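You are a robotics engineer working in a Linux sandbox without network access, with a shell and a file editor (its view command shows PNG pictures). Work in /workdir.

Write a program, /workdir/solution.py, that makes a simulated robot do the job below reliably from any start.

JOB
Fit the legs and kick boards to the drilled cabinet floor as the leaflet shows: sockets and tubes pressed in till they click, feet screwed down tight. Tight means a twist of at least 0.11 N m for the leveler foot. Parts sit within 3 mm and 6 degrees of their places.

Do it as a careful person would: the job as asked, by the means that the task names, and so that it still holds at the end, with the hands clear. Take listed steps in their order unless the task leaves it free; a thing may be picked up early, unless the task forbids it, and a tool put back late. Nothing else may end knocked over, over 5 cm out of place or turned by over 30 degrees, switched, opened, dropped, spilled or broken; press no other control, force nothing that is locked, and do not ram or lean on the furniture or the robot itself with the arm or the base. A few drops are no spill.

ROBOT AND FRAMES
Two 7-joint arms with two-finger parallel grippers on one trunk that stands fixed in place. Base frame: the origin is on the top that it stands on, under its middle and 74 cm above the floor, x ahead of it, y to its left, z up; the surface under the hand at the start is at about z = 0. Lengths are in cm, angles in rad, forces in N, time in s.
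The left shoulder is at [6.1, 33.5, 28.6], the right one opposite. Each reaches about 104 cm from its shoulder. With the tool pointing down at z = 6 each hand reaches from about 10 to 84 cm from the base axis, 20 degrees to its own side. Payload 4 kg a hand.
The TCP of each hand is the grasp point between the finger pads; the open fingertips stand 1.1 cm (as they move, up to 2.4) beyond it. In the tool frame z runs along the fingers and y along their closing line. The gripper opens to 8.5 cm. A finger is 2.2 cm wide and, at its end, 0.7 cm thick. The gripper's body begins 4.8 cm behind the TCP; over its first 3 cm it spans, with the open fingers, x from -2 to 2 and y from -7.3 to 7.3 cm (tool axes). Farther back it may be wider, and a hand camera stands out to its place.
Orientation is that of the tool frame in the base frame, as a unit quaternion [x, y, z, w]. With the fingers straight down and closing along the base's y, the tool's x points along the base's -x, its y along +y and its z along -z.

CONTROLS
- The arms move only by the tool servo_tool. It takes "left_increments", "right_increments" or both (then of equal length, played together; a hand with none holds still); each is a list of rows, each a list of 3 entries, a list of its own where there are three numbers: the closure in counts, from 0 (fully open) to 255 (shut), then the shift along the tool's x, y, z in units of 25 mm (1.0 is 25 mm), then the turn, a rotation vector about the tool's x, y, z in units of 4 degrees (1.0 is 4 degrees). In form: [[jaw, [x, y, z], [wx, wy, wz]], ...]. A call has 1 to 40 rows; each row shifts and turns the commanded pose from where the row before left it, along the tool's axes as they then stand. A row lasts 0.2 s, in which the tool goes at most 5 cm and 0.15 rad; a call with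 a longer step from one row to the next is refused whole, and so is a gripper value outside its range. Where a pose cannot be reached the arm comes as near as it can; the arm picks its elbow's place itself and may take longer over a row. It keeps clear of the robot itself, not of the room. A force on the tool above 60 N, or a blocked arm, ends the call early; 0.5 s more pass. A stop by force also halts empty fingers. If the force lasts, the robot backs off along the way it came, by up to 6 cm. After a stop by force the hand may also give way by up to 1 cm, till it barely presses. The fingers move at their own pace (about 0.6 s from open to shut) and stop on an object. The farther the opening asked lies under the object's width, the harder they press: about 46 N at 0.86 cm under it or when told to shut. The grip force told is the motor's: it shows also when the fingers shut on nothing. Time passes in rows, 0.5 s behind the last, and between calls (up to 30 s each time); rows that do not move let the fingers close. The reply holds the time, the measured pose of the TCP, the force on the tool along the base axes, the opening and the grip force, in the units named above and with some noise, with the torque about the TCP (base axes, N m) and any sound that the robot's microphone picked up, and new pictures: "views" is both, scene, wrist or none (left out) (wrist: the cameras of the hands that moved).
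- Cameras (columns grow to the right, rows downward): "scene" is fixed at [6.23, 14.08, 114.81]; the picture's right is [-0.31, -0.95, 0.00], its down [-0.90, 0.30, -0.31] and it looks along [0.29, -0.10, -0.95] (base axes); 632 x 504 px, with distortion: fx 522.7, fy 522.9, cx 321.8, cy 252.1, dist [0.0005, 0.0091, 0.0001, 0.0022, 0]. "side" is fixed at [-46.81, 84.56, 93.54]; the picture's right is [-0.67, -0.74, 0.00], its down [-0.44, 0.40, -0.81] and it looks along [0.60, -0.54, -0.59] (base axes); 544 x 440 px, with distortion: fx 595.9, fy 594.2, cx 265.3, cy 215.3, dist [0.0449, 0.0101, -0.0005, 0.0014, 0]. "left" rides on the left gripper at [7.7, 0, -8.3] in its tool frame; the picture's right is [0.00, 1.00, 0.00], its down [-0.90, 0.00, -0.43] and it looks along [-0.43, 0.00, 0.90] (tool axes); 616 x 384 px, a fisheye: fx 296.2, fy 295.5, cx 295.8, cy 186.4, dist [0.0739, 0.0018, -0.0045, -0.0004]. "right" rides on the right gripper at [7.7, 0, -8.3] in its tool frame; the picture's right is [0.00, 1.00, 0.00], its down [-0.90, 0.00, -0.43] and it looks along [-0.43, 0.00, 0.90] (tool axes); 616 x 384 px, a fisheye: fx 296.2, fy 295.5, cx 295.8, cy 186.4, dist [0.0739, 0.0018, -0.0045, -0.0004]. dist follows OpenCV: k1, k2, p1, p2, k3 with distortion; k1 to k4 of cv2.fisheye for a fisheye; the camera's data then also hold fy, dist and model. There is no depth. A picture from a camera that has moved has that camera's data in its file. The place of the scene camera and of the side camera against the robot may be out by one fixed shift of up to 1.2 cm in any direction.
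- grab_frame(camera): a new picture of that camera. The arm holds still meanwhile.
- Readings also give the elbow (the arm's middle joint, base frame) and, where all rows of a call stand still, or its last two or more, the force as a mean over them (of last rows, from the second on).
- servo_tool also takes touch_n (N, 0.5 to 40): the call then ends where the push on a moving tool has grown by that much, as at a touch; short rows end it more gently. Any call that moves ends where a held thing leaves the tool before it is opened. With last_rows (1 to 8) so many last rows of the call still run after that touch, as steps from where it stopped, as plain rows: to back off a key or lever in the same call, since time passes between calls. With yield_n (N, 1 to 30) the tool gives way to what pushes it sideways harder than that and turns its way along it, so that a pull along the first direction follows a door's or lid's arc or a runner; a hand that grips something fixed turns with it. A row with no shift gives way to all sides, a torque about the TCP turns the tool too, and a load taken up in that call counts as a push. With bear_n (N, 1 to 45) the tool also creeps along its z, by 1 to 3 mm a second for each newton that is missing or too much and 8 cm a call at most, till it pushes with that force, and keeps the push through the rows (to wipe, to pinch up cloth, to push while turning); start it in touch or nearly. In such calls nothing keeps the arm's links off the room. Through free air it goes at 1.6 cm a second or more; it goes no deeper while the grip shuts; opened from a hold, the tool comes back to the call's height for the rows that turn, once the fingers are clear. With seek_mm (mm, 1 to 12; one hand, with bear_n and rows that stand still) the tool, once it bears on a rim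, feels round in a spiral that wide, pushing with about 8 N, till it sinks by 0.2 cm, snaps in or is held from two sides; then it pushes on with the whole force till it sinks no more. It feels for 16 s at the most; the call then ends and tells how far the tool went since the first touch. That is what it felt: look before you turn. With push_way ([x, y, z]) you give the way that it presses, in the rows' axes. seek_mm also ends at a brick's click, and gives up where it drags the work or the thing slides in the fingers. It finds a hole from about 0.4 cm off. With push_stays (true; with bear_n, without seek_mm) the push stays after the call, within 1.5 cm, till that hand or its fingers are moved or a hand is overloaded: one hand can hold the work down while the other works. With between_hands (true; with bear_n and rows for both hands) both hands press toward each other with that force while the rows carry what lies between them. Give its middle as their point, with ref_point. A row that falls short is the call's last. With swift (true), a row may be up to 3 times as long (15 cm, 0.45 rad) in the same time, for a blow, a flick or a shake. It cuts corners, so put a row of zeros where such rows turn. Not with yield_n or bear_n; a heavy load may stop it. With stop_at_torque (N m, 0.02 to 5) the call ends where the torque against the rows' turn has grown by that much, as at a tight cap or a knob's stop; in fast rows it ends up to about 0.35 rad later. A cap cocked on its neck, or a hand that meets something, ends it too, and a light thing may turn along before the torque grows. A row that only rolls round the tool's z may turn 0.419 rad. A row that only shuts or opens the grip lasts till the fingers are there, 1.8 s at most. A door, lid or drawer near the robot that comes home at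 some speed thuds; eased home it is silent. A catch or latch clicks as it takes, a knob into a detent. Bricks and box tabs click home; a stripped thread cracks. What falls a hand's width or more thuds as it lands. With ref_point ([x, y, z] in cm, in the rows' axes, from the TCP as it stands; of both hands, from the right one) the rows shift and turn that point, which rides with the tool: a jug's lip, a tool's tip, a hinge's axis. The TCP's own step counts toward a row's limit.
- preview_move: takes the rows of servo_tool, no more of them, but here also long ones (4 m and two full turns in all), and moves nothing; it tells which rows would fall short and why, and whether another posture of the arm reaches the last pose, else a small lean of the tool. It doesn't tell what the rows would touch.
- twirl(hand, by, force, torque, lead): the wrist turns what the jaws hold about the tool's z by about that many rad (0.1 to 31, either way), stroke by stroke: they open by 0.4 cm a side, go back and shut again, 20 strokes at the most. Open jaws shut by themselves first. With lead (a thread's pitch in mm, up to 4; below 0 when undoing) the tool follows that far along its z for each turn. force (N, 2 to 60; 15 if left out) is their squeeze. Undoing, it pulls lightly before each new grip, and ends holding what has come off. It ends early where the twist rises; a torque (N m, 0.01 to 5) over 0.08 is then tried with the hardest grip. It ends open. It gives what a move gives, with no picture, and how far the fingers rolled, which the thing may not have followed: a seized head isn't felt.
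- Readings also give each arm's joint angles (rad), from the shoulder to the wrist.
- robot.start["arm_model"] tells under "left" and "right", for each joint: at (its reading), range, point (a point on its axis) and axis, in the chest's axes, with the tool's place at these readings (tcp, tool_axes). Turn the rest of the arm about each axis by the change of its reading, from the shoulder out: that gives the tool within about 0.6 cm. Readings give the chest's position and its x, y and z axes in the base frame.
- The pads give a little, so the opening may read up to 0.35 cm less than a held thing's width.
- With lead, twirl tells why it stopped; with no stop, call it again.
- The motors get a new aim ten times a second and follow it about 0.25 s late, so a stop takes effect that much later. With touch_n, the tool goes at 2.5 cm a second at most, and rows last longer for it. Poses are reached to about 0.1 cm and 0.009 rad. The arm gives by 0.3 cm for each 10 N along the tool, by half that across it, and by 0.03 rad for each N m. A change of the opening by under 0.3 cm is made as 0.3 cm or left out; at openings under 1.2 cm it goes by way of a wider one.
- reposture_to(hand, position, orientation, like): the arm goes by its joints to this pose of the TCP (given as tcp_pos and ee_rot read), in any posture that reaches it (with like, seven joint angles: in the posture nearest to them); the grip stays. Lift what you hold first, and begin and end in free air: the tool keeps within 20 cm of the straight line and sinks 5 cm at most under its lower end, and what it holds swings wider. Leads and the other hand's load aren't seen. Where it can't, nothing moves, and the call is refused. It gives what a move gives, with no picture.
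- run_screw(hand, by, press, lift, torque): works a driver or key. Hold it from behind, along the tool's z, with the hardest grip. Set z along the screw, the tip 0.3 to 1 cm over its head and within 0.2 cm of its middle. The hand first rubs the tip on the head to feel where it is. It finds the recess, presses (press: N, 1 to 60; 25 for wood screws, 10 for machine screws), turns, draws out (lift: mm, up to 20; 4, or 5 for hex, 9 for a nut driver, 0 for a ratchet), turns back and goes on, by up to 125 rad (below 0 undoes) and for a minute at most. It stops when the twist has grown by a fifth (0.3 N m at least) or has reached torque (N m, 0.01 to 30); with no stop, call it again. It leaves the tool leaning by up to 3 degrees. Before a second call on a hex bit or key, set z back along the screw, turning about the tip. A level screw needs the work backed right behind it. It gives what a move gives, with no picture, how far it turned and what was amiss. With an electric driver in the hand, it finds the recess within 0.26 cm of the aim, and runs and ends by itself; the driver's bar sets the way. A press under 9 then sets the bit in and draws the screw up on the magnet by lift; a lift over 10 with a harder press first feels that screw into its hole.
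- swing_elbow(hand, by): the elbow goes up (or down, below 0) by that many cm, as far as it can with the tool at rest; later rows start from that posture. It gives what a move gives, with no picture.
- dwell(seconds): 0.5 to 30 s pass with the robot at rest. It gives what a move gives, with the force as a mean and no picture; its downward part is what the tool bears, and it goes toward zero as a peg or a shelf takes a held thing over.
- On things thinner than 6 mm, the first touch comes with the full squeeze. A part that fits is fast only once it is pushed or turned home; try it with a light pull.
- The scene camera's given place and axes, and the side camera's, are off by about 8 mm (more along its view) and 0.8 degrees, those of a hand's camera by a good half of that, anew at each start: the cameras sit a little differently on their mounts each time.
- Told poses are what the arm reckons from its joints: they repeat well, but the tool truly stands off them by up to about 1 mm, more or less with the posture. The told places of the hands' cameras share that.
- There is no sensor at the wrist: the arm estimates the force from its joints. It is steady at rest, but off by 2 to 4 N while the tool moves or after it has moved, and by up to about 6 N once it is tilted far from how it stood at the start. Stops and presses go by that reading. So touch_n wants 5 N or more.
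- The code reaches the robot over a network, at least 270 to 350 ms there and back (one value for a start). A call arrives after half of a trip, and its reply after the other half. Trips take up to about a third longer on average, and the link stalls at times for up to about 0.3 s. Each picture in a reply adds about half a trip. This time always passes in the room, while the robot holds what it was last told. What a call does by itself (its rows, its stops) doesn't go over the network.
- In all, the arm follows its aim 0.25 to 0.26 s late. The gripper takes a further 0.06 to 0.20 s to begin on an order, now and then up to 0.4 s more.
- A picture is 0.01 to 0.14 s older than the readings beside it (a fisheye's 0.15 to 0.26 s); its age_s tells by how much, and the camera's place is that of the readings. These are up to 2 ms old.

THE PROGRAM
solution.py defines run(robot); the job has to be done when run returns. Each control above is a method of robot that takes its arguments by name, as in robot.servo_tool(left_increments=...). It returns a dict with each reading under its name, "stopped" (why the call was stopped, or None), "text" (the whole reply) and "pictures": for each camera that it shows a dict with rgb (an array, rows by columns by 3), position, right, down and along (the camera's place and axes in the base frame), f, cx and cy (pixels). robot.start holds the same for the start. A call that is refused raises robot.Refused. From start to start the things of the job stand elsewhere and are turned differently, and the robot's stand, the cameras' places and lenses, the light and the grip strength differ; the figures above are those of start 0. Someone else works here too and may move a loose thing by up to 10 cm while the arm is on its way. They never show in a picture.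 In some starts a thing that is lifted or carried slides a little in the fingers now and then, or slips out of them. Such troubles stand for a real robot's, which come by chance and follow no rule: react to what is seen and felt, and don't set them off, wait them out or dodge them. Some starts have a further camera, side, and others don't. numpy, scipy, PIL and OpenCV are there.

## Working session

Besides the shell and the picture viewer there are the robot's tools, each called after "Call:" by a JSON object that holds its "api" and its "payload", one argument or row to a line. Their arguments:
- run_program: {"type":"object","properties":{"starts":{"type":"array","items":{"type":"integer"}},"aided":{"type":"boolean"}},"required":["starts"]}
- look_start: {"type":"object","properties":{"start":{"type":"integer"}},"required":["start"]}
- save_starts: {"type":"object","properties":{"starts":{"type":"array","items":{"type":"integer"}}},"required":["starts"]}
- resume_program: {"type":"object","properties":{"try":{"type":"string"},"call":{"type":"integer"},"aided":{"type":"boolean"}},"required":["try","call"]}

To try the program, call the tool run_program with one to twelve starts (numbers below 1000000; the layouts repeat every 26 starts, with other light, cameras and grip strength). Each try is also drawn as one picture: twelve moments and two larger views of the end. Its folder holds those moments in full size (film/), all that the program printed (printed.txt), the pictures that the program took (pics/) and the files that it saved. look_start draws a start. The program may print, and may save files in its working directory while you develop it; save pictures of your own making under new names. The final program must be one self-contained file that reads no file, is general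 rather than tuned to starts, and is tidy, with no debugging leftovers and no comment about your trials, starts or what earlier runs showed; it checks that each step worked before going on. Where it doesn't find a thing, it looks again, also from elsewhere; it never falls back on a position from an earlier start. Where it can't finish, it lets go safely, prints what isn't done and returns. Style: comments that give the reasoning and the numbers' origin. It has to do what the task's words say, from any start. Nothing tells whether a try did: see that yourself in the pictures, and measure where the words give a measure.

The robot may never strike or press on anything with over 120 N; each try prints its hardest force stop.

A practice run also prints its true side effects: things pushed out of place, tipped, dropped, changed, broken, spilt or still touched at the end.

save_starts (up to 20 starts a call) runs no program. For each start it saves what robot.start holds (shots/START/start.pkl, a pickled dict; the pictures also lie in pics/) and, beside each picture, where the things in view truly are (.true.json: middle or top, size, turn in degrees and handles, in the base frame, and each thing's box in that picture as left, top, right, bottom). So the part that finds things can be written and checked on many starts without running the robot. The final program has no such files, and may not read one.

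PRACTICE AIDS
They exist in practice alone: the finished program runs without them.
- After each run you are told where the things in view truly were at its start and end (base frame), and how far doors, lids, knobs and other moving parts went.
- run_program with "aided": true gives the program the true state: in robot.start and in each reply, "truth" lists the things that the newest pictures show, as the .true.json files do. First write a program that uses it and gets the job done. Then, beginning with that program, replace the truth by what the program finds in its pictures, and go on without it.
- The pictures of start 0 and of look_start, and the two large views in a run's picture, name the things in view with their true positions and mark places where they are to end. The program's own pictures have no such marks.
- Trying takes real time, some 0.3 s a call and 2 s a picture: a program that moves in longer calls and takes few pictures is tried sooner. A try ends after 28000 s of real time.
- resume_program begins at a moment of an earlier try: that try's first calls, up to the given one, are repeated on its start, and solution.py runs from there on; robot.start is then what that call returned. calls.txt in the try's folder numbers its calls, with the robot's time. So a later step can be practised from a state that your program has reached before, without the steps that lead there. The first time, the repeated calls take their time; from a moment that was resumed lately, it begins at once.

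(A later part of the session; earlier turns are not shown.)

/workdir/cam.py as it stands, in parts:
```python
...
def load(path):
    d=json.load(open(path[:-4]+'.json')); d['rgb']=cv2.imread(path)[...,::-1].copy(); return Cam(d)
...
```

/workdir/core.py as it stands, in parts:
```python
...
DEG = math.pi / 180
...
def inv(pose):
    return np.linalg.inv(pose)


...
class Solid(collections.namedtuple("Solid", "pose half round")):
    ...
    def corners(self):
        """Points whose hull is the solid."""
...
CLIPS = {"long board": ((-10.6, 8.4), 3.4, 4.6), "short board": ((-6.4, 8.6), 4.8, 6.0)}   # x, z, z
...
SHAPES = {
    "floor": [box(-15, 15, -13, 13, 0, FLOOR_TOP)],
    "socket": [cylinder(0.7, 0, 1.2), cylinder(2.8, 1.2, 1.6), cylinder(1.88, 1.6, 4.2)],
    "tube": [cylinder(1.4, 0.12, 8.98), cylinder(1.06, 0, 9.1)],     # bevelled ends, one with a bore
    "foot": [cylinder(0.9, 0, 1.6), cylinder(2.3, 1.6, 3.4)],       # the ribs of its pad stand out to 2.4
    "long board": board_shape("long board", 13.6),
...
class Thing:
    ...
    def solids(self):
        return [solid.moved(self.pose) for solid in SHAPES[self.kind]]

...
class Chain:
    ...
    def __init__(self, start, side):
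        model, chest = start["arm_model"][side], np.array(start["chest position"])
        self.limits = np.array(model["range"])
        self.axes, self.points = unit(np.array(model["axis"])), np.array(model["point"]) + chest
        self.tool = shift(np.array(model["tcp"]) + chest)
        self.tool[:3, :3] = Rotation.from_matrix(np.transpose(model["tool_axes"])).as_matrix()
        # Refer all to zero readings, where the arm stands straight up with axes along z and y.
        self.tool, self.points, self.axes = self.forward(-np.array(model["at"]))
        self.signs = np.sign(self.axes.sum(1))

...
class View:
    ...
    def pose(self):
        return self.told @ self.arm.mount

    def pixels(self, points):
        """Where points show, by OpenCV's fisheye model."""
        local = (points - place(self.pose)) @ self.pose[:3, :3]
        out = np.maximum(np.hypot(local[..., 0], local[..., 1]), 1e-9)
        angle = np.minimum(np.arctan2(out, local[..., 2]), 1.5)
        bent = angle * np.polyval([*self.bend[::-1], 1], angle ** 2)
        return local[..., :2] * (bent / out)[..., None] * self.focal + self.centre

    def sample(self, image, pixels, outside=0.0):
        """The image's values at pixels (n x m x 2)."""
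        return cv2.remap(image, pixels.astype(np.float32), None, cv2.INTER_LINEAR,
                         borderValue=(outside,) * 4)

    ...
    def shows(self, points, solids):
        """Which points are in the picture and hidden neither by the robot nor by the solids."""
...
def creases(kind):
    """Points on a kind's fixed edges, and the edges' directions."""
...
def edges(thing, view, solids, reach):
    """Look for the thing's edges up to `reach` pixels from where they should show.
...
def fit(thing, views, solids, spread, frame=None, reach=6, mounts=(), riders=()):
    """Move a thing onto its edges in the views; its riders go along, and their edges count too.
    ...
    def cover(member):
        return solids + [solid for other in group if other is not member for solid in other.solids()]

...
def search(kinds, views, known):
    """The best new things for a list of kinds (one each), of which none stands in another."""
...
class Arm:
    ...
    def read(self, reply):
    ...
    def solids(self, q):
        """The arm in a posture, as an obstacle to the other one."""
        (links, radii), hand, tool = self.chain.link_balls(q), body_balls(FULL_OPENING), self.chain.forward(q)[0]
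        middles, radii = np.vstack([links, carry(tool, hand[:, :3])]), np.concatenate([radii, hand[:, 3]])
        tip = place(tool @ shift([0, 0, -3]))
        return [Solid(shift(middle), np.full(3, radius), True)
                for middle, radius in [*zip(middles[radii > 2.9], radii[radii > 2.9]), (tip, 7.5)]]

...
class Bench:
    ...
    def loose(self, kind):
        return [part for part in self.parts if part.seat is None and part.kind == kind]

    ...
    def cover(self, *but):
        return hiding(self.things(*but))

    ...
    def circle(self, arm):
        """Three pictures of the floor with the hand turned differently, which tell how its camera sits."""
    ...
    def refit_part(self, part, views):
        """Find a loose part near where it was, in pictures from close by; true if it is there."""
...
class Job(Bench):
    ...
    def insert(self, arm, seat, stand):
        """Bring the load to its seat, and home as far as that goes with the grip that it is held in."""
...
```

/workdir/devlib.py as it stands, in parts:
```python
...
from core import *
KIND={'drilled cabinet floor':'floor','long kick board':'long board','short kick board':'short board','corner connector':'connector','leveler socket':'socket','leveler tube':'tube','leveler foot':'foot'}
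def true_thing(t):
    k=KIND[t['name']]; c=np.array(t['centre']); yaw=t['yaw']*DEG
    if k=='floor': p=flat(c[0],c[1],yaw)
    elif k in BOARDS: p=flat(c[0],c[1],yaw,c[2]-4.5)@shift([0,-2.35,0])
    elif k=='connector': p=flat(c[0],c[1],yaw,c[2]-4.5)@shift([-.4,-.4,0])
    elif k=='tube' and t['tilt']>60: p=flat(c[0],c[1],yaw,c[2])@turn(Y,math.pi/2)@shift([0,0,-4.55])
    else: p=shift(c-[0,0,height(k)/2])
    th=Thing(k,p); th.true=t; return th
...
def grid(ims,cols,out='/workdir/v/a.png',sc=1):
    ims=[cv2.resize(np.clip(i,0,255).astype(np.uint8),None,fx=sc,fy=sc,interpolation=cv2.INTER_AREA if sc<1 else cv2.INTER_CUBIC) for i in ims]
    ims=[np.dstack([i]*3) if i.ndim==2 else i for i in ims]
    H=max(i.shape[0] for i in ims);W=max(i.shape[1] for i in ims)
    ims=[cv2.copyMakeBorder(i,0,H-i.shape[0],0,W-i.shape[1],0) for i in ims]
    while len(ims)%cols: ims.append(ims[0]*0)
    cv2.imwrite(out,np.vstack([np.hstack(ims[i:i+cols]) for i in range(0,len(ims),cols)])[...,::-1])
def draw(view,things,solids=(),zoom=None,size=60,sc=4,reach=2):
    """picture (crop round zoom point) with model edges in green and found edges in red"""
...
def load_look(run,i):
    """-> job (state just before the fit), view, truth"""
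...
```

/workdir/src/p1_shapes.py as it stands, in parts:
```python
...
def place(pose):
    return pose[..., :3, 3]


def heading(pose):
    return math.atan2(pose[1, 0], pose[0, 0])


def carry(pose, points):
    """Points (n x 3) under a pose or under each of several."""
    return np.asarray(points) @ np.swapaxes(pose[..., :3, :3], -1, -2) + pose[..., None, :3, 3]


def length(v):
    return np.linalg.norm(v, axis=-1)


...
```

View /workdir/runs/017_start24/film.png

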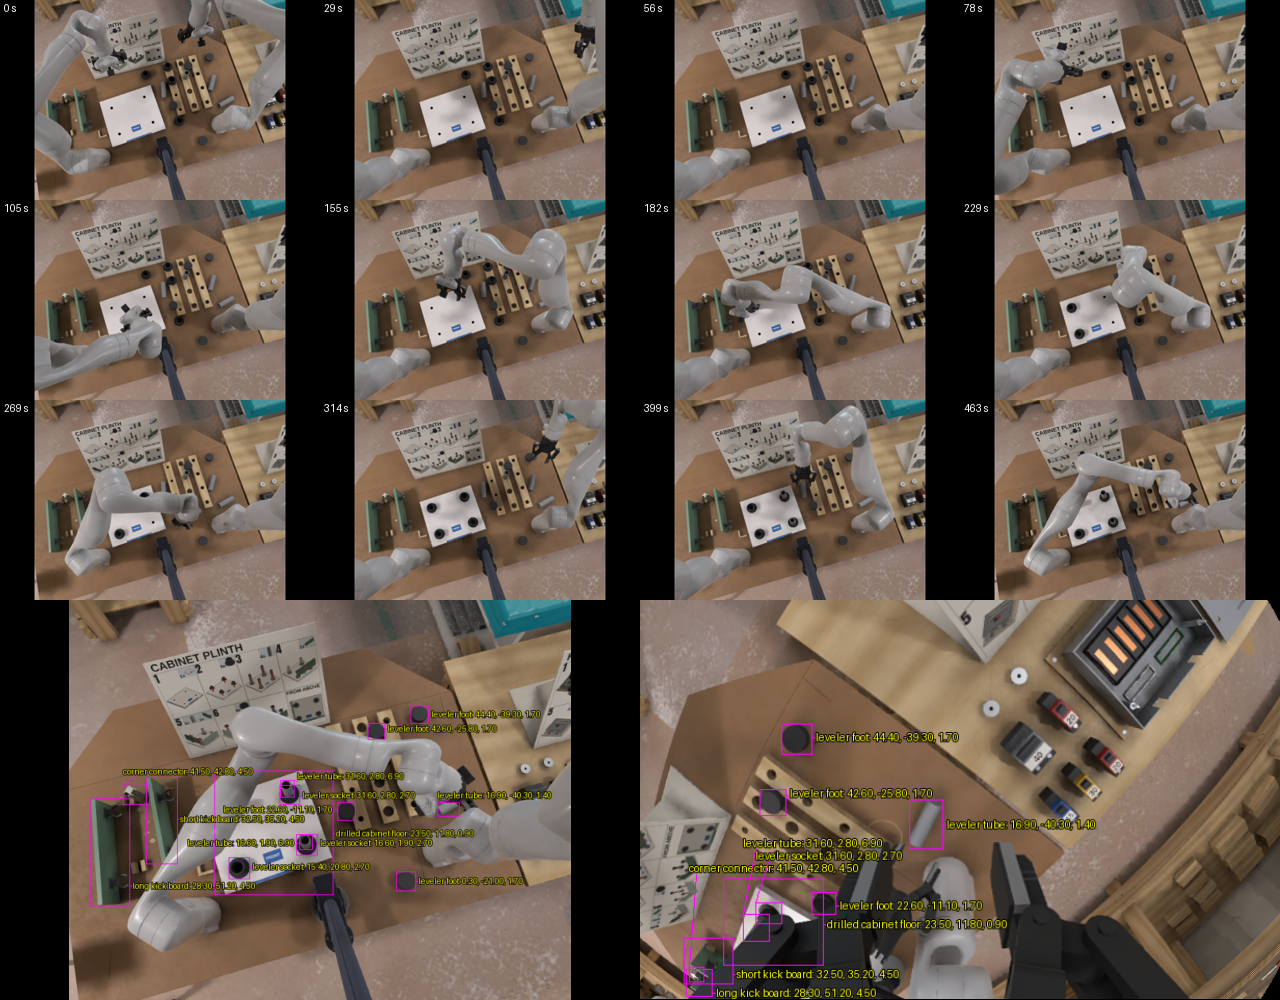

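```bash
cd /workdir && python3 - <<'E'
import re,glob,numpy as np,collections
D=collections.defaultdict(list)
for f in glob.glob('runs/01[456]*/log.txt'):
    for l in open(f):
        m=re.match(r'\s*(load|part|over \S+) ([a-z ]+) \[.*?\] tilt (\S+) sc (\S+) ERR \[(.*?)\] ttilt (\S+)',l)
        if m:
            e=np.array(m[5].split(),float); ok=np.linalg.norm(e)<.45 and min(abs(float(m[3])-float(m[6])),abs(180-float(m[3])-float(m[6])))<8
            D[(m[1][:4],m[2],ok)].append(float(m[4]))
for k in sorted(D): v=np.sort(D[k]); print(k,len(v),np.percentile(v,[0,5,25,50,100]).round(2))
E
grep -h 'load ' runs/01[456]*/log.txt | sed 's/  */ /g' | awk '{s=$0; sub(/.*change/,"",s); gsub(/[\[\]]/," ",s); n=split(s,a," "); if (a[1]^2+a[3]^2>0.09 || a[5]^2>9) print $0}' | cut -c1-190 | head -20
```

```text
('load', 'connector', True) 7 [0.49 0.5  0.52 0.6  0.65]
('load', 'foot', np.False_) 7 [0.35 0.37 0.41 0.41 0.45]
('load', 'foot', True) 29 [0.51 0.56 0.6  0.64 0.76]
('load', 'long board', True) 9 [0.57 0.6  0.64 0.67 0.76]
('load', 'short board', np.False_) 1 [0.27 0.27 0.27 0.27 0.27]
('load', 'short board', True) 8 [0.51 0.52 0.55 0.58 0.69]
('load', 'socket', np.False_) 15 [0.33 0.38 0.46 0.49 0.56]
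('load', 'socket', True) 68 [0.53 0.58 0.63 0.68 0.78]
('load', 'tube', np.False_) 3 [0.19 0.21 0.28 0.36 0.48]
('load', 'tube', True) 83 [0.26 0.46 0.55 0.65 0.79]
('over', 'connector', True) 15 [0.42 0.49 0.61 0.65 0.87]
('over', 'foot', np.False_) 1 [0.06 0.06 0.06 0.06 0.06]
('over', 'foot', True) 98 [0.38 0.52 0.6  0.65 0.8 ]
('over', 'long board', np.False_) 3 [0.54 0.55 0.57 0.6  0.61]
('over', 'long board', True) 17 [0.53 0.53 0.57 0.61 0.68]
('over', 'short board', np.False_) 5 [0.22 0.26 0.42 0.51 0.66]
('over', 'short board', True) 12 [0.41 0.48 0.61 0.68 0.77]
('part', 'connector', np.False_) 11 [0.   0.12 0.27 0.32 0.36]
('part', 'connector', True) 34 [0.35 0.41 0.59 0.65 0.76]
('part', 'foot', np.False_) 21 [0.   0.   0.1  0.14 0.3 ]
('part', 'foot', True) 166 [0.2  0.6  0.72 0.76 0.85]
('part', 'long board', np.False_) 1 [0.62 0.62 0.62 0.62 0.62]
('part', 'long board', True) 11 [0.3  0.4  0.55 0.57 0.71]
('part', 'short board', np.False_) 1 [0.44 0.44 0.44 0.44 0.44]
('part', 'short board', True) 18 [0.3  0.3  0.44 0.48 0.7 ]
('part', 'socket', True) 65 [0.49 0.55 0.6  0.64 0.75]
('part', 'tube', np.False_) 64 [0.   0.   0.08 0.18 0.45]
('part', 'tube', True) 225 [0.3  0.44 0.55 0.61 0.78]
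 load tube [26.24 2.41 7.15] tilt 89.3 sc 0.53 ERR [ 0.04 0.01 -0.05] ttilt 92 change [ 1.61 -0.05 2.51] [ -0.4 -179. -0.1]
 load socket [43.25 9.12 6.56] tilt 5.0 sc 0.33 ERR [ 0.05 -0.18 0.66] ttilt 1 change [ 0.53 0.18 -0.63] [-0.3 -5.3 0. ]
 load socket [42.07 9.51 5.33] tilt 3.9 sc 0.40 ERR [-0.13 -0.19 0.73] ttilt 1 change [ 0.05 0.05 -0.07] [ 0. -3.9 0. ]
 load socket [28.2 10.59 5.62] tilt 1.5 sc 0.56 ERR [-0.2 -0.21 -0.38] ttilt 0 change [-0.26 0.02 0.29] [-0.1 1.6 -0. ]
 load tube [28.8 -9.25 7.18] tilt 90.2 sc 0.56 ERR [-0. 0.05 -0.02] ttilt 90 change [1.48 0.04 2.62] [ -0.2 179.7 -0.1]
 load tube [ 21.86 -19.1 11.91] tilt 3.1 sc 0.36 ERR [ 0.26 -0.2 -1.19] ttilt 178 change [-0.56 -0.02 -0.41] [-0. 3.1 0.1]
 load tube [-9.25 11.24 5.99] tilt 80.7 sc 0.19 ERR [-0.45 -0.16 0.49] ttilt 87 change [-0.42 0.08 -0.51] [-0.3 -7.9 0.3]
 load tube [ 36.24 -19.42 10.2 ] tilt 2.5 sc 0.57 ERR [0.14 0.08 0.1 ] ttilt 178 change [-0.99 0.1 0.71] [-0.3 2.3 -0.1]
 load tube [20.7 21. 10.25] tilt 1.0 sc 0.55 ERR [0.1 0. 0.15] ttilt 0 change [-0.3 0.03 0.22] [-0.1 1.1 0. ]
 load tube [28.27 7.65 11.3 ] tilt 3.3 sc 0.51 ERR [ 0.07 0.15 -0. ] ttilt 0 change [ 0.22 -0.05 -0.21] [ 0.2 -3.3 -0.1]
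 load tube [28.31 29.99 11.3 ] tilt 0.5 sc 0.70 ERR [-0.09 0.19 0.1 ] ttilt 3 change [-0.22 -0.01 0.33] [ 0.2 -0.1 -0.2]
```

```bash
cd /workdir && grep 'load socket' runs/016*/log.txt | sed 's/  */ /g' | awk '{for(i=1;i<=NF;i++) if($i=="sc" && $(i+1)<0.55) print}' | cut -c1-170 | head; grep -h 'part short\|part long\|load short\|load long' runs/016*/log.txt | sed 's/  */ /g' | cut -c1-150 | head -40; cat > /tmp/b.py <<'E'
import sys; sys.path.insert(0,'/workdir')
from devlib import *
job,v,T=load_look('016_start23',54)
p=job.loose('short board')[0]; tr=[true_thing(t) for t in T if t['name']=='short kick board'][0]
print(place(p.pose),place(tr.pose),heading(p.pose)/DEG)
a=draw(v,[p],job.cover(p),sc=1.3); job.refit_part(p,[v]); print(place(p.pose),p.score)
grid([a,draw(v,[p],job.cover(p),sc=1.3)],2)
E
python3 /tmp/b.py
```

```text
 part long board [41.56 49.22 4.51] tilt 0.0 sc 0.71 ERR [0.06 0.02 0.01] ttilt 0 dyaw -0.1 moved [-0.11 0.03 0.02]
 load long board [27.22 6.31 14.57] tilt 0.2 sc 0.67 ERR [ 0.02 0.11 -0.03] ttilt 0 dyaw 0.3 change [0.16 0.01 0. ] [-0. 0.3 -0.1]
 part short board [43.58 29.24 4.45] tilt 0.0 sc 0.70 ERR [ 0.18 0.04 -0.05] ttilt 0 dyaw -0.2 moved [ 0.02 0.03 -0. ]
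 load short board [38.03 17.74 13.11] tilt 1.4 sc 0.69 ERR [-0.07 -0.16 0.01] ttilt 0 dyaw -0.1 change [-0.02 0.06 0. ] [-0.9 0. 0.2]
 part short board [27.47 20.24 4.41] tilt 0.0 sc 0.43 ERR [-0.03 0.04 -0.09] ttilt 0 dyaw -0.2 moved [0. 0.15 0. ]
 part short board [27.52 20.21 4.41] tilt 0.0 sc 0.51 ERR [ 0.02 0.01 -0.09] ttilt 0 dyaw -0.2 moved [ 0.05 -0.03 -0.01]
 part long board [31.09 49.19 4.5 ] tilt 0.0 sc 0.57 ERR [-0.01 0.09 -0. ] ttilt 0 dyaw 0.1 moved [0.01 0.01 0. ]
 load long board [22.54 4.35 14.44] tilt 0.3 sc 0.64 ERR [-0.06 0.05 -0.06] ttilt 0 dyaw 0.1 change [-0.02 0.02 0.01] [ 0.2 -0.1 0.1]
 part short board [32.4 30.14 4.46] tilt 0.0 sc 0.50 ERR [-0.1 -0.06 -0.04] ttilt 0 dyaw -0.1 moved [-0.06 -0. 0.02]
 load short board [31.64 17.59 12.99] tilt 0.6 sc 0.57 ERR [-0.06 -0.01 -0.01] ttilt 1 dyaw -0.2 change [0.02 0.02 0. ] [0.1 0. 0.1]
 part long board [31.12 64.24 4.56] tilt 0.0 sc 0.57 ERR [-0.08 -0.06 0.06] ttilt 0 dyaw -0.1 moved [-0.03 0.03 0.01]
 load long board [31.83 4.41 14.58] tilt 0.3 sc 0.73 ERR [-0.17 0.11 -0.02] ttilt 0 dyaw 0.3 change [0.03 0.04 0.01] [ 0. -0.1 0. ]
 part short board [32.37 45.05 4.47] tilt 0.0 sc 0.56 ERR [-0.13 -0.15 -0.03] ttilt 0 dyaw -0.1 moved [ 0.01 -0.03 -0. ]
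 load short board [19.48 14.67 13.19] tilt 0.2 sc 0.60 ERR [-0.02 -0.03 -0.01] ttilt 1 dyaw -0.1 change [ 0.01 -0.01 0. ] [-0.3 0.2 0.2]
 part long board [44.34 34.49 4.47] tilt 0.0 sc 0.60 ERR [ 0.04 0.09 -0.03] ttilt 0 dyaw 0.1 moved [-0.09 0.14 0.03]
 load long board [28.05 -2.43 14.52] tilt 0.2 sc 0.76 ERR [0.05 0.07 0.42] ttilt 0 dyaw -0.4 change [0.11 0.01 0. ] [ 0.3 0.1 -0. ]
 part short board [37.31 20.07 4.45] tilt 0.0 sc 0.53 ERR [-0.19 -0.13 -0.05] ttilt 0 dyaw -0.1 moved [-0.25 -0.01 -0. ]
 load short board [40.38 8.02 13.26] tilt 0.2 sc 0.55 ERR [-0.12 -0.08 -0.04] ttilt 0 dyaw -0.6 change [0.01 0.03 0. ] [ 0. -0.1 0.2]
 part long board [43.55 52.98 4.54] tilt 0.0 sc 0.69 ERR [ 0.15 -0.02 0.04] ttilt 0 dyaw -0.2 moved [ 0.02 -0.04 0.01]
 load long board [44.35 19.27 14.52] tilt 0.7 sc 0.69 ERR [-0.15 -0.13 0.02] ttilt 1 dyaw 0.3 change [-0.08 0.04 0.01] [ 0.1 -0.2 0.2]
 part short board [26.64 40.01 4.46] tilt 0.0 sc 0.44 ERR [ 0.54 -0.09 -0.04] ttilt 0 dyaw -0.0 moved [ 0.47 -0.09 -0.02]
 load short board [33.27 7.63 13.07] tilt 0.4 sc 0.27 ERR [-0.63 0.13 -0.13] ttilt 1 dyaw -0.8 change [0.04 0.06 0.01] [ 0.2 -0.2 0.2]
 part long board [35.38 48.5 4.56] tilt 0.0 sc 0.51 ERR [-0.12 0.1 0.06] ttilt 0 dyaw 0.2 moved [0.01 0.12 0.04]
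 load long board [27.84 -3.29 14.5 ] tilt 0.2 sc 0.57 ERR [0.04 0.21 0.1 ] ttilt 0 dyaw 0.4 change [ 0.09 -0.01 0.01] [ 0.1 -0.1 -0.3]
 part short board [38.7 28.59 4.37] tilt 0.0 sc 0.40 ERR [-0. 0.09 -0.13] ttilt 0 dyaw 0.0 moved [ 0.01 -0.03 0.01]
 load short board [36.71 10.25 13.17] tilt 0.3 sc 0.53 ERR [-0.19 -0.05 -0.03] ttilt 0 dyaw 1.1 change [-0.1 -0.08 -0.01] [-0.2 0. -0.6]
 part short board [37.54 40.12 4.43] tilt 0.0 sc 0.46 ERR [ 0.04 -0.08 -0.07] ttilt 0 dyaw -0.0 moved [-0.03 -0.01 -0.05]
 part short board [37.55 40.13 4.4 ] tilt 0.0 sc 0.48 ERR [ 0.05 -0.07 -0.1 ] ttilt 0 dyaw 0.0 moved [ 0.01 0.02 -0.02]
 part long board [45.9 52.21 4.47] tilt 0.0 sc 0.53 ERR [-0. 0.01 -0.03] ttilt 0 dyaw 0.4 moved [-0.14 -0.09 0.03]
 load long board [27.38 11.25 14.44] tilt 0.3 sc 0.73 ERR [ 0.08 0.15 -0.06] ttilt 0 dyaw 0.5 change [ 0.18 0.03 -0. ] [ 0.2 0.3 -0.1]
 part short board [37.41 40.06 4.53] tilt 0.0 sc 0.51 ERR [-0.09 -0.14 0.03] ttilt 0 dyaw 0.0 moved [-0.17 -0.08 0.02]
 load short board [37.99 22.9 13.11] tilt 0.3 sc 0.61 ERR [-0.11 0. 0.01] ttilt 0 dyaw 0.8 change [ 0.02 -0.03 0. ] [ 0.1 0. -0.4]
 part long board [29.35 52.69 4.59] tilt 0.0 sc 0.61 ERR [ 0.15 -0.11 0.09] ttilt 0 dyaw 0.0 moved [ 0.07 -0.02 0.01]
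 load long board [28.76 16.62 14.45] tilt 0.7 sc 0.64 ERR [0.06 0.02 0.05] ttilt 1 dyaw 0.2 change [0.1 0.04 0. ] [ 0.5 -0.1 0.2]
 part short board [37.39 40.09 4.54] tilt 0.0 sc 0.64 ERR [-0.11 -0.11 0.04] ttilt 0 dyaw -0.0 moved [-0.15 -0.08 0. ]
 load short board [40.54 27.81 13.1 ] tilt 0.7 sc 0.68 ERR [-0.06 0.01 0. ] ttilt 0 dyaw 0.2 change [ 0.01 0.01 -0.01] [ 0.9 0.1 -0. ]
[26.18 42.45 -0.02] [26.1  42.45  0.  ] -179.8509494059332
[26.64 42.36 -0.04] 0.43899796667198876
```

View /workdir/v/a.png

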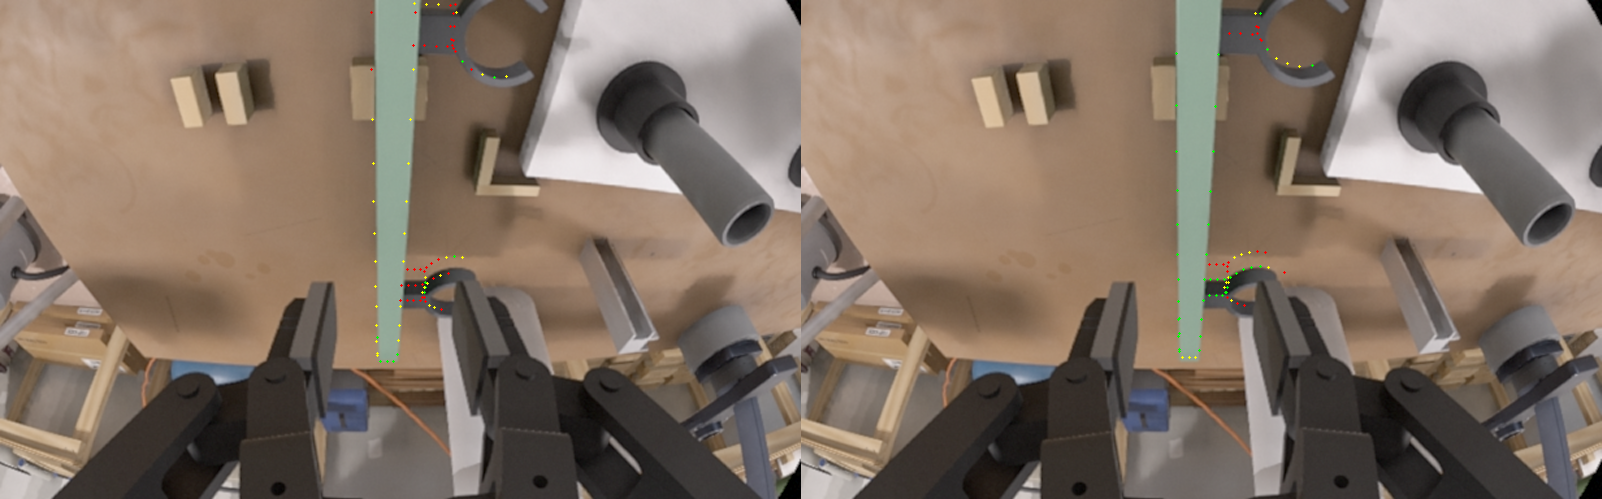

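```bash
cd /workdir && cat > /tmp/b.py <<'E'
import sys; sys.path.insert(0,'/workdir')
from devlib import *
# rectified views of clips at several heights from looks that see a loose board from close by
out={}
for f in sorted(glob.glob('runs/016*/look*.pkl')):
    L=pickle.load(open(f,'rb')); i=int(f[-7:-4])
    if i<14: continue
    eye=np.array(L['picture']['position'])
    for t in L['truth']:
        if 'kick' in t['name'] and t['tilt']==0 and abs(t['centre'][2]-4.5)<.15 and length(eye-t['centre'])<26: out.setdefault(t['name'],[]).append((f.split('/')[1],i))
pickle.dump(out,open('/tmp/bl.pkl','wb')); print({k:len(v) for k,v in out.items()})
ims=[]
for name,zs in (('short kick board',6.0),('long kick board',4.6)):
  seen=set()
  for run,i in out[name]:
    if run in seen or len(seen)>3: continue
    seen.add(run)
    job,v,T=load_look(run,i); tr=[true_thing(t) for t in T if t['name']==name][0]
    g=np.stack(np.meshgrid(np.arange(7,-2,-.04),np.arange(-14,14,.04),zs,indexing='ij'),-1)[:,:,0][...,[1,0,2]]
    P=carry(tr.pose,g.reshape(-1,3)).reshape(g.shape)
    im=np.ascontiguousarray((255*(v.sample(v.rgb,v.pixels(P))/255)**.6).astype(np.uint8))
    for x in CLIPS[tr.kind][0]: cv2.circle(im,(int((x+14)/.04),int((7-3.95)/.04)),int(1.85/.04),(255,255,0))
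    e=carry(inv(tr.pose),[place(v.pose)])[0]; cv2.putText(im,'%s %s'%(name[:5],e.round(0)),(250,15),0,.5,(255,255,0))
    ims.append(im)
grid(ims,2)
E
python3 /tmp/b.py
```

```text
{'short kick board': 84, 'long kick board': 14}
```

View /workdir/v/a.png

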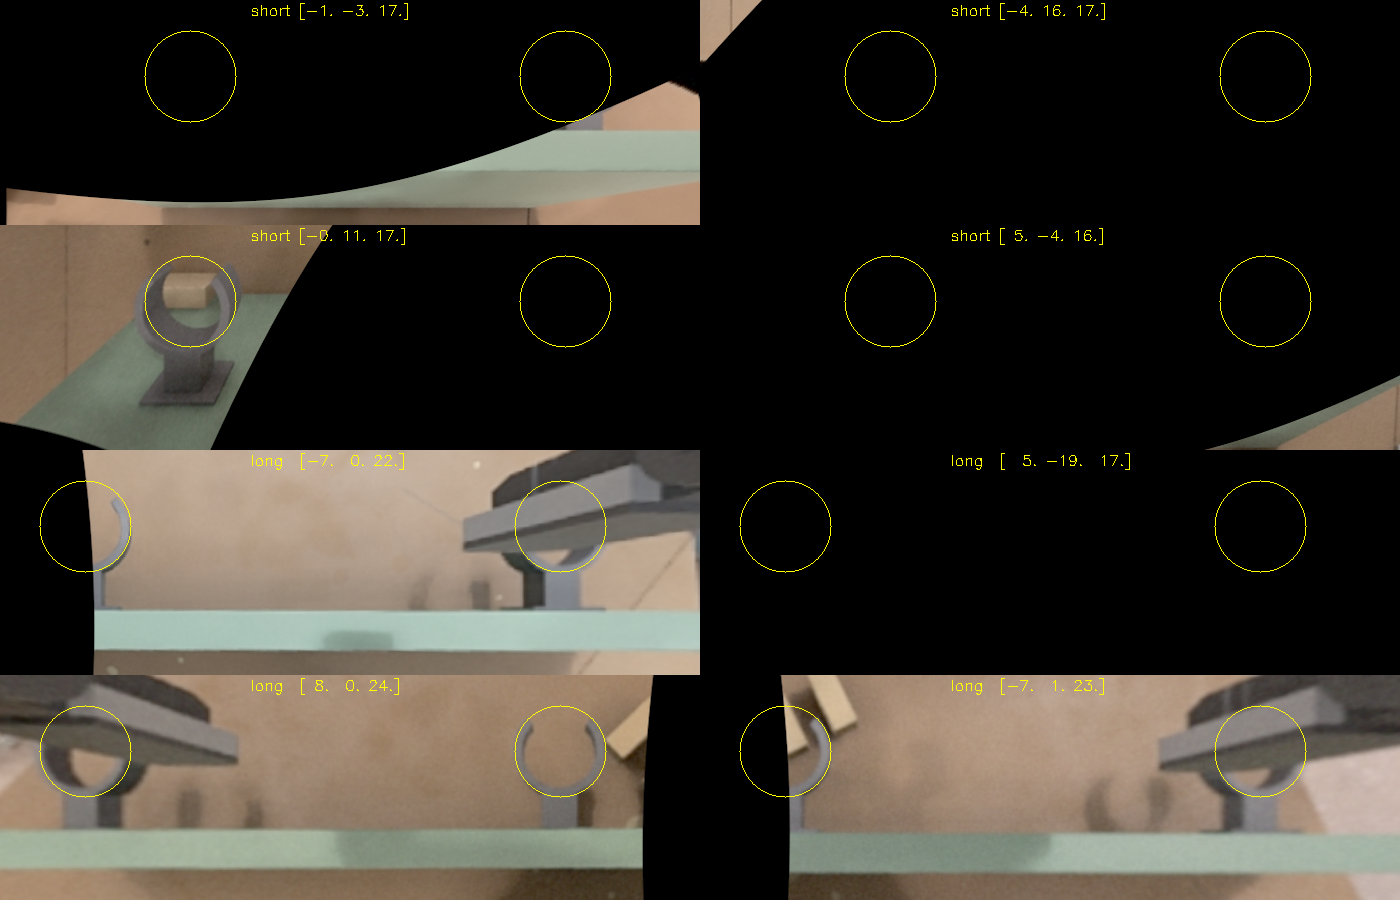

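```bash
cd /workdir && cat > /tmp/b.py <<'E'
import sys; sys.path.insert(0,'/workdir')
from devlib import *
import core
out=pickle.load(open('/tmp/bl.pkl','rb'))
for name in ('short kick board','long kick board'):
    kind=KIND[name]; data=[]
    for run,i in out[name]:
        job,v,T=load_look(run,i); tr=[true_thing(t) for t in T if t['name']==name][0]
        rings=np.vstack([s.corners() for s in tr.solids()[3:]])
        if v.shows(rings,[tr.solids()[0]]).mean()>.3 and sum(d[0]==run for d in data)<3:
            data.append((run,v,tr))
    full=SHAPES[kind]; SHAPES[kind]=full[:1]; creases.cache_clear()
    for run,v,tr in data: fit(tr,[v],[],[.05,.05,.05,0,0,.006],reach=4)
    print(kind,len(data))
    def edge_score(points,ways):
        tot=n=0
        for run,v,tr in data:
            core.outline=lambda thing,eye:(carry(tr.pose,points),ways@tr.pose[:3,:3].T)
            f=edges(tr,v,[],2); tot+=(f.strength*np.exp(-(f.miss/.8)**2)).sum(); n+=len(f.miss)
        return tot/max(n,1)
    keep=core.outline
    a=np.r_[-20:15:8,165:200:8,205:240:8,300:340:8]*DEG; ring=np.c_[np.cos(a),np.sin(a),0*a]
    def rings(r,z,y=3.95,dx=0): return np.vstack([ring*r+[x+dx,y,z] for x in CLIPS[kind][0]]),np.vstack([np.cross(Z,ring)]*2)
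    for r in (1.45,1.55,1.75,1.85): print(r,' '.join('%.1f:%2.0f'%(z,100*edge_score(*rings(r,z))) for z in np.arange(2.6,7.9,.2)))
    ys=np.arange(1.0,2.1,.25)
    for w in (.6,.7,.8): print('stem',w,' '.join('%.1f:%2.0f'%(z,100*edge_score(np.array([[x+s*w,y,z] for x in CLIPS[kind][0] for s in(-1,1) for y in ys]),np.tile(Y,(4*len(ys),1)))) for z in np.arange(2.6,7.9,.2)))
    core.outline=keep; SHAPES[kind]=full
E
python3 /tmp/b.py
```

```text
short board 28
1.45 2.6: 7 2.8: 7 3.0: 6 3.2: 7 3.4: 7 3.6: 7 3.8: 8 4.0: 7 4.2: 7 4.4: 7 4.6: 8 4.8:10 5.0:10 5.2:12 5.4:21 5.6:18 5.8:15 6.0:16 6.2:14 6.4:20 6.6:30 6.8:22 7.0:17 7.2:11 7.4: 9 7.6: 7 7.8: 7
1.55 2.6: 7 2.8: 6 3.0: 8 3.2: 8 3.4: 8 3.6: 7 3.8: 8 4.0: 7 4.2: 8 4.4: 6 4.6: 7 4.8: 9 5.0:14 5.2:18 5.4:26 5.6:14 5.8:11 6.0:13 6.2:18 6.4:26 6.6:30 6.8:26 7.0:15 7.2:11 7.4:10 7.6: 8 7.8: 8
1.75 2.6: 6 2.8: 7 3.0: 7 3.2: 7 3.4: 8 3.6: 8 3.8: 7 4.0: 7 4.2: 6 4.4: 8 4.6: 9 4.8:12 5.0:15 5.2:25 5.4:17 5.6:16 5.8:14 6.0:15 6.2:21 6.4:28 6.6:27 6.8:20 7.0:16 7.2:11 7.4:11 7.6: 8 7.8: 8
1.85 2.6: 7 2.8: 6 3.0: 7 3.2: 7 3.4: 9 3.6: 7 3.8: 8 4.0: 7 4.2: 7 4.4: 8 4.6:10 4.8:14 5.0:17 5.2:21 5.4:15 5.6:19 5.8:17 6.0:17 6.2:19 6.4:25 6.6:30 6.8:21 7.0:14 7.2:12 7.4: 8 7.6: 9 7.8: 7
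stem 0.6 2.6:10 2.8: 8 3.0: 6 3.2: 8 3.4: 9 3.6: 8 3.8:14 4.0:11 4.2: 9 4.4:10 4.6: 8 4.8: 9 5.0: 9 5.2:15 5.4:13 5.6:13 5.8: 6 6.0: 7 6.2: 9 6.4:15 6.6:22 6.8:10 7.0:10 7.2: 8 7.4: 8 7.6: 5 7.8: 5
stem 0.7 2.6: 8 2.8: 8 3.0: 7 3.2: 7 3.4: 7 3.6:12 3.8: 9 4.0:10 4.2: 8 4.4: 8 4.6: 8 4.8:10 5.0:11 5.2:10 5.4:15 5.6:12 5.8:13 6.0: 7 6.2: 7 6.4:17 6.6:25 6.8:17 7.0: 9 7.2: 7 7.4: 6 7.6: 4 7.8: 6
stem 0.8 2.6: 9 2.8: 7 3.0: 7 3.2: 8 3.4:12 3.6:11 3.8:10 4.0: 9 4.2:11 4.4: 8 4.6: 7 4.8:10 5.0:10 5.2: 7 5.4:14 5.6:16 5.8: 9 6.0:11 6.2: 8 6.4:17 6.6:23 6.8:16 7.0:10 7.2:12 7.4: 8 7.6: 8 7.8: 6
long board 8
1.45 2.6:18 2.8:17 3.0:15 3.2:15 3.4:11 3.6:15 3.8:19 4.0:16 4.2:18 4.4:24 4.6:29 4.8:40 5.0:29 5.2:23 5.4:16 5.6:14 5.8:13 6.0:13 6.2:14 6.4:14 6.6:12 6.8:11 7.0:13 7.2:11 7.4:13 7.6:10 7.8:11
1.55 2.6:15 2.8:18 3.0:26 3.2:29 3.4:33 3.6:26 3.8:16 4.0:11 4.2:15 4.4:18 4.6:23 4.8:27 5.0:24 5.2:22 5.4:16 5.6:16 5.8:14 6.0:14 6.2:13 6.4:13 6.6:12 6.8: 9 7.0:11 7.2:11 7.4:11 7.6:11 7.8:10
1.75 2.6:12 2.8:16 3.0:25 3.2:32 3.4:43 3.6:36 3.8:24 4.0:22 4.2:27 4.4:34 4.6:39 4.8:35 5.0:24 5.2:20 5.4:13 5.6:10 5.8: 9 6.0:11 6.2:13 6.4:13 6.6:12 6.8:11 7.0: 8 7.2: 9 7.4: 9 7.6:11 7.8:12
1.85 2.6:12 2.8:13 3.0:15 3.2:15 3.4:19 3.6:25 3.8:30 4.0:26 4.2:26 4.4:25 4.6:33 4.8:36 5.0:24 5.2:26 5.4:24 5.6:16 5.8:13 6.0:11 6.2:12 6.4:11 6.6:12 6.8:13 7.0:10 7.2: 8 7.4:10 7.6:10 7.8:10
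stem 0.6 2.6: 5 2.8: 8 3.0:16 3.2:24 3.4:27 3.6:28 3.8:16 4.0:11 4.2:14 4.4:17 4.6:31 4.8:33 5.0:14 5.2: 7 5.4: 6 5.6: 5 5.8: 7 6.0:13 6.2:18 6.4: 6 6.6: 9 6.8: 5 7.0: 8 7.2: 9 7.4: 8 7.6: 5 7.8: 3
stem 0.7 2.6: 8 2.8: 9 3.0:21 3.2:12 3.4:19 3.6:23 3.8:26 4.0:17 4.2:13 4.4: 8 4.6:22 4.8:34 5.0:19 5.2:21 5.4:13 5.6: 7 5.8: 5 6.0: 4 6.2:25 6.4: 6 6.6: 5 6.8: 4 7.0: 4 7.2:10 7.4: 6 7.6: 5 7.8: 4
stem 0.8 2.6: 4 2.8:11 3.0: 9 3.2: 7 3.4: 7 3.6: 6 3.8:14 4.0: 9 4.2: 6 4.4:13 4.6:25 4.8:38 5.0:25 5.2: 6 5.4: 4 5.6:12 5.8:18 6.0:18 6.2:16 6.4:19 6.6: 6 6.8:10 7.0: 8 7.2: 9 7.4: 9 7.6: 9 7.8: 8
```

```bash
cd /workdir && sort runs/016_start21/printed.txt | uniq -c | cut -c1-150; python3 - <<'E'
import re,glob,collections,numpy as np
W=collections.defaultdict(list); C=collections.Counter(); S=collections.Counter()
for f in glob.glob('/workdir/runs/01[456]*/log.txt'):
    kind=None; L=open(f).read().split('\n'); stage=None
    for i,l in enumerate(L):
        m=re.match(r'> step (.*)',l)
        if m: kind=m[1]
        if '> fetch' in l: stage='f'
        if '> insert' in l or '> set_down' in l: 
            if stage=='f':
                m=re.search(r' w ([\d.]+)',L[i-1]); m and W[kind].append(float(m[1]))
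            stage=None
        if 'snap' in l and 'heard' in l: m=re.search(r"\{'(\w+)': (\d+)",l); C[kind,m and m[1]+m[2]]+=1
        m=re.search(r' w [\d.]+ q (?:\[.*?\])? ?(\S.*)',l)
        if m and 'TOUCH' not in l: S[re.sub(r'[\d.]+|left|right','',m[1])[:75]]+=1
for k,v in W.items(): print(k,len(v),np.percentile(v,[0,3,50,97,100]))
print(C)
for k,v in S.most_common(14): print(v,k)
E
```

```text
      1 Giving up: a foot cannot be fitted.
      1 Not fitted: 1 x foot.
      1 Setback: a foot has not stayed in its place.
     17 Setback: a foot is not where it was.
      2 Setback: the fingers missed a foot.
      1 t 1732.2 calls 595 cpu 65
socket 64 [3.67 3.67 3.76 3.81 3.81]
tube 71 [2.35  2.684 2.79  2.819 2.82 ]
long board 9 [1.19   1.1924 1.2    1.2176 1.22  ]
short board 9 [1.19   1.1924 1.2    1.2176 1.22  ]
connector 7 [2.55 2.55 2.56 2.56 2.56]
foot 30 [4.47   4.6788 4.76   4.81   4.81  ]
Counter({('socket', 'bear_n35'): 59, ('tube', 'bear_n35'): 48, ('socket', 'bear_n45'): 4, ('tube', 'bear_n45'): 3})
81 [- -           - ]  
67 the twist at the wrist rose to the torque asked for stopped: the twist at t
63 [- -          - ]  
62 [    -        ]  
58 [    -          ]  
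57 [        -   -]  
54 [- -      -    ]  
52 [    -         ]  
50 [-            -]  
49 [         -   -]  
48 [-   -        ]  
46 [    -         -]  
44 [  -      -    ]  
38 [- -             ]  
```

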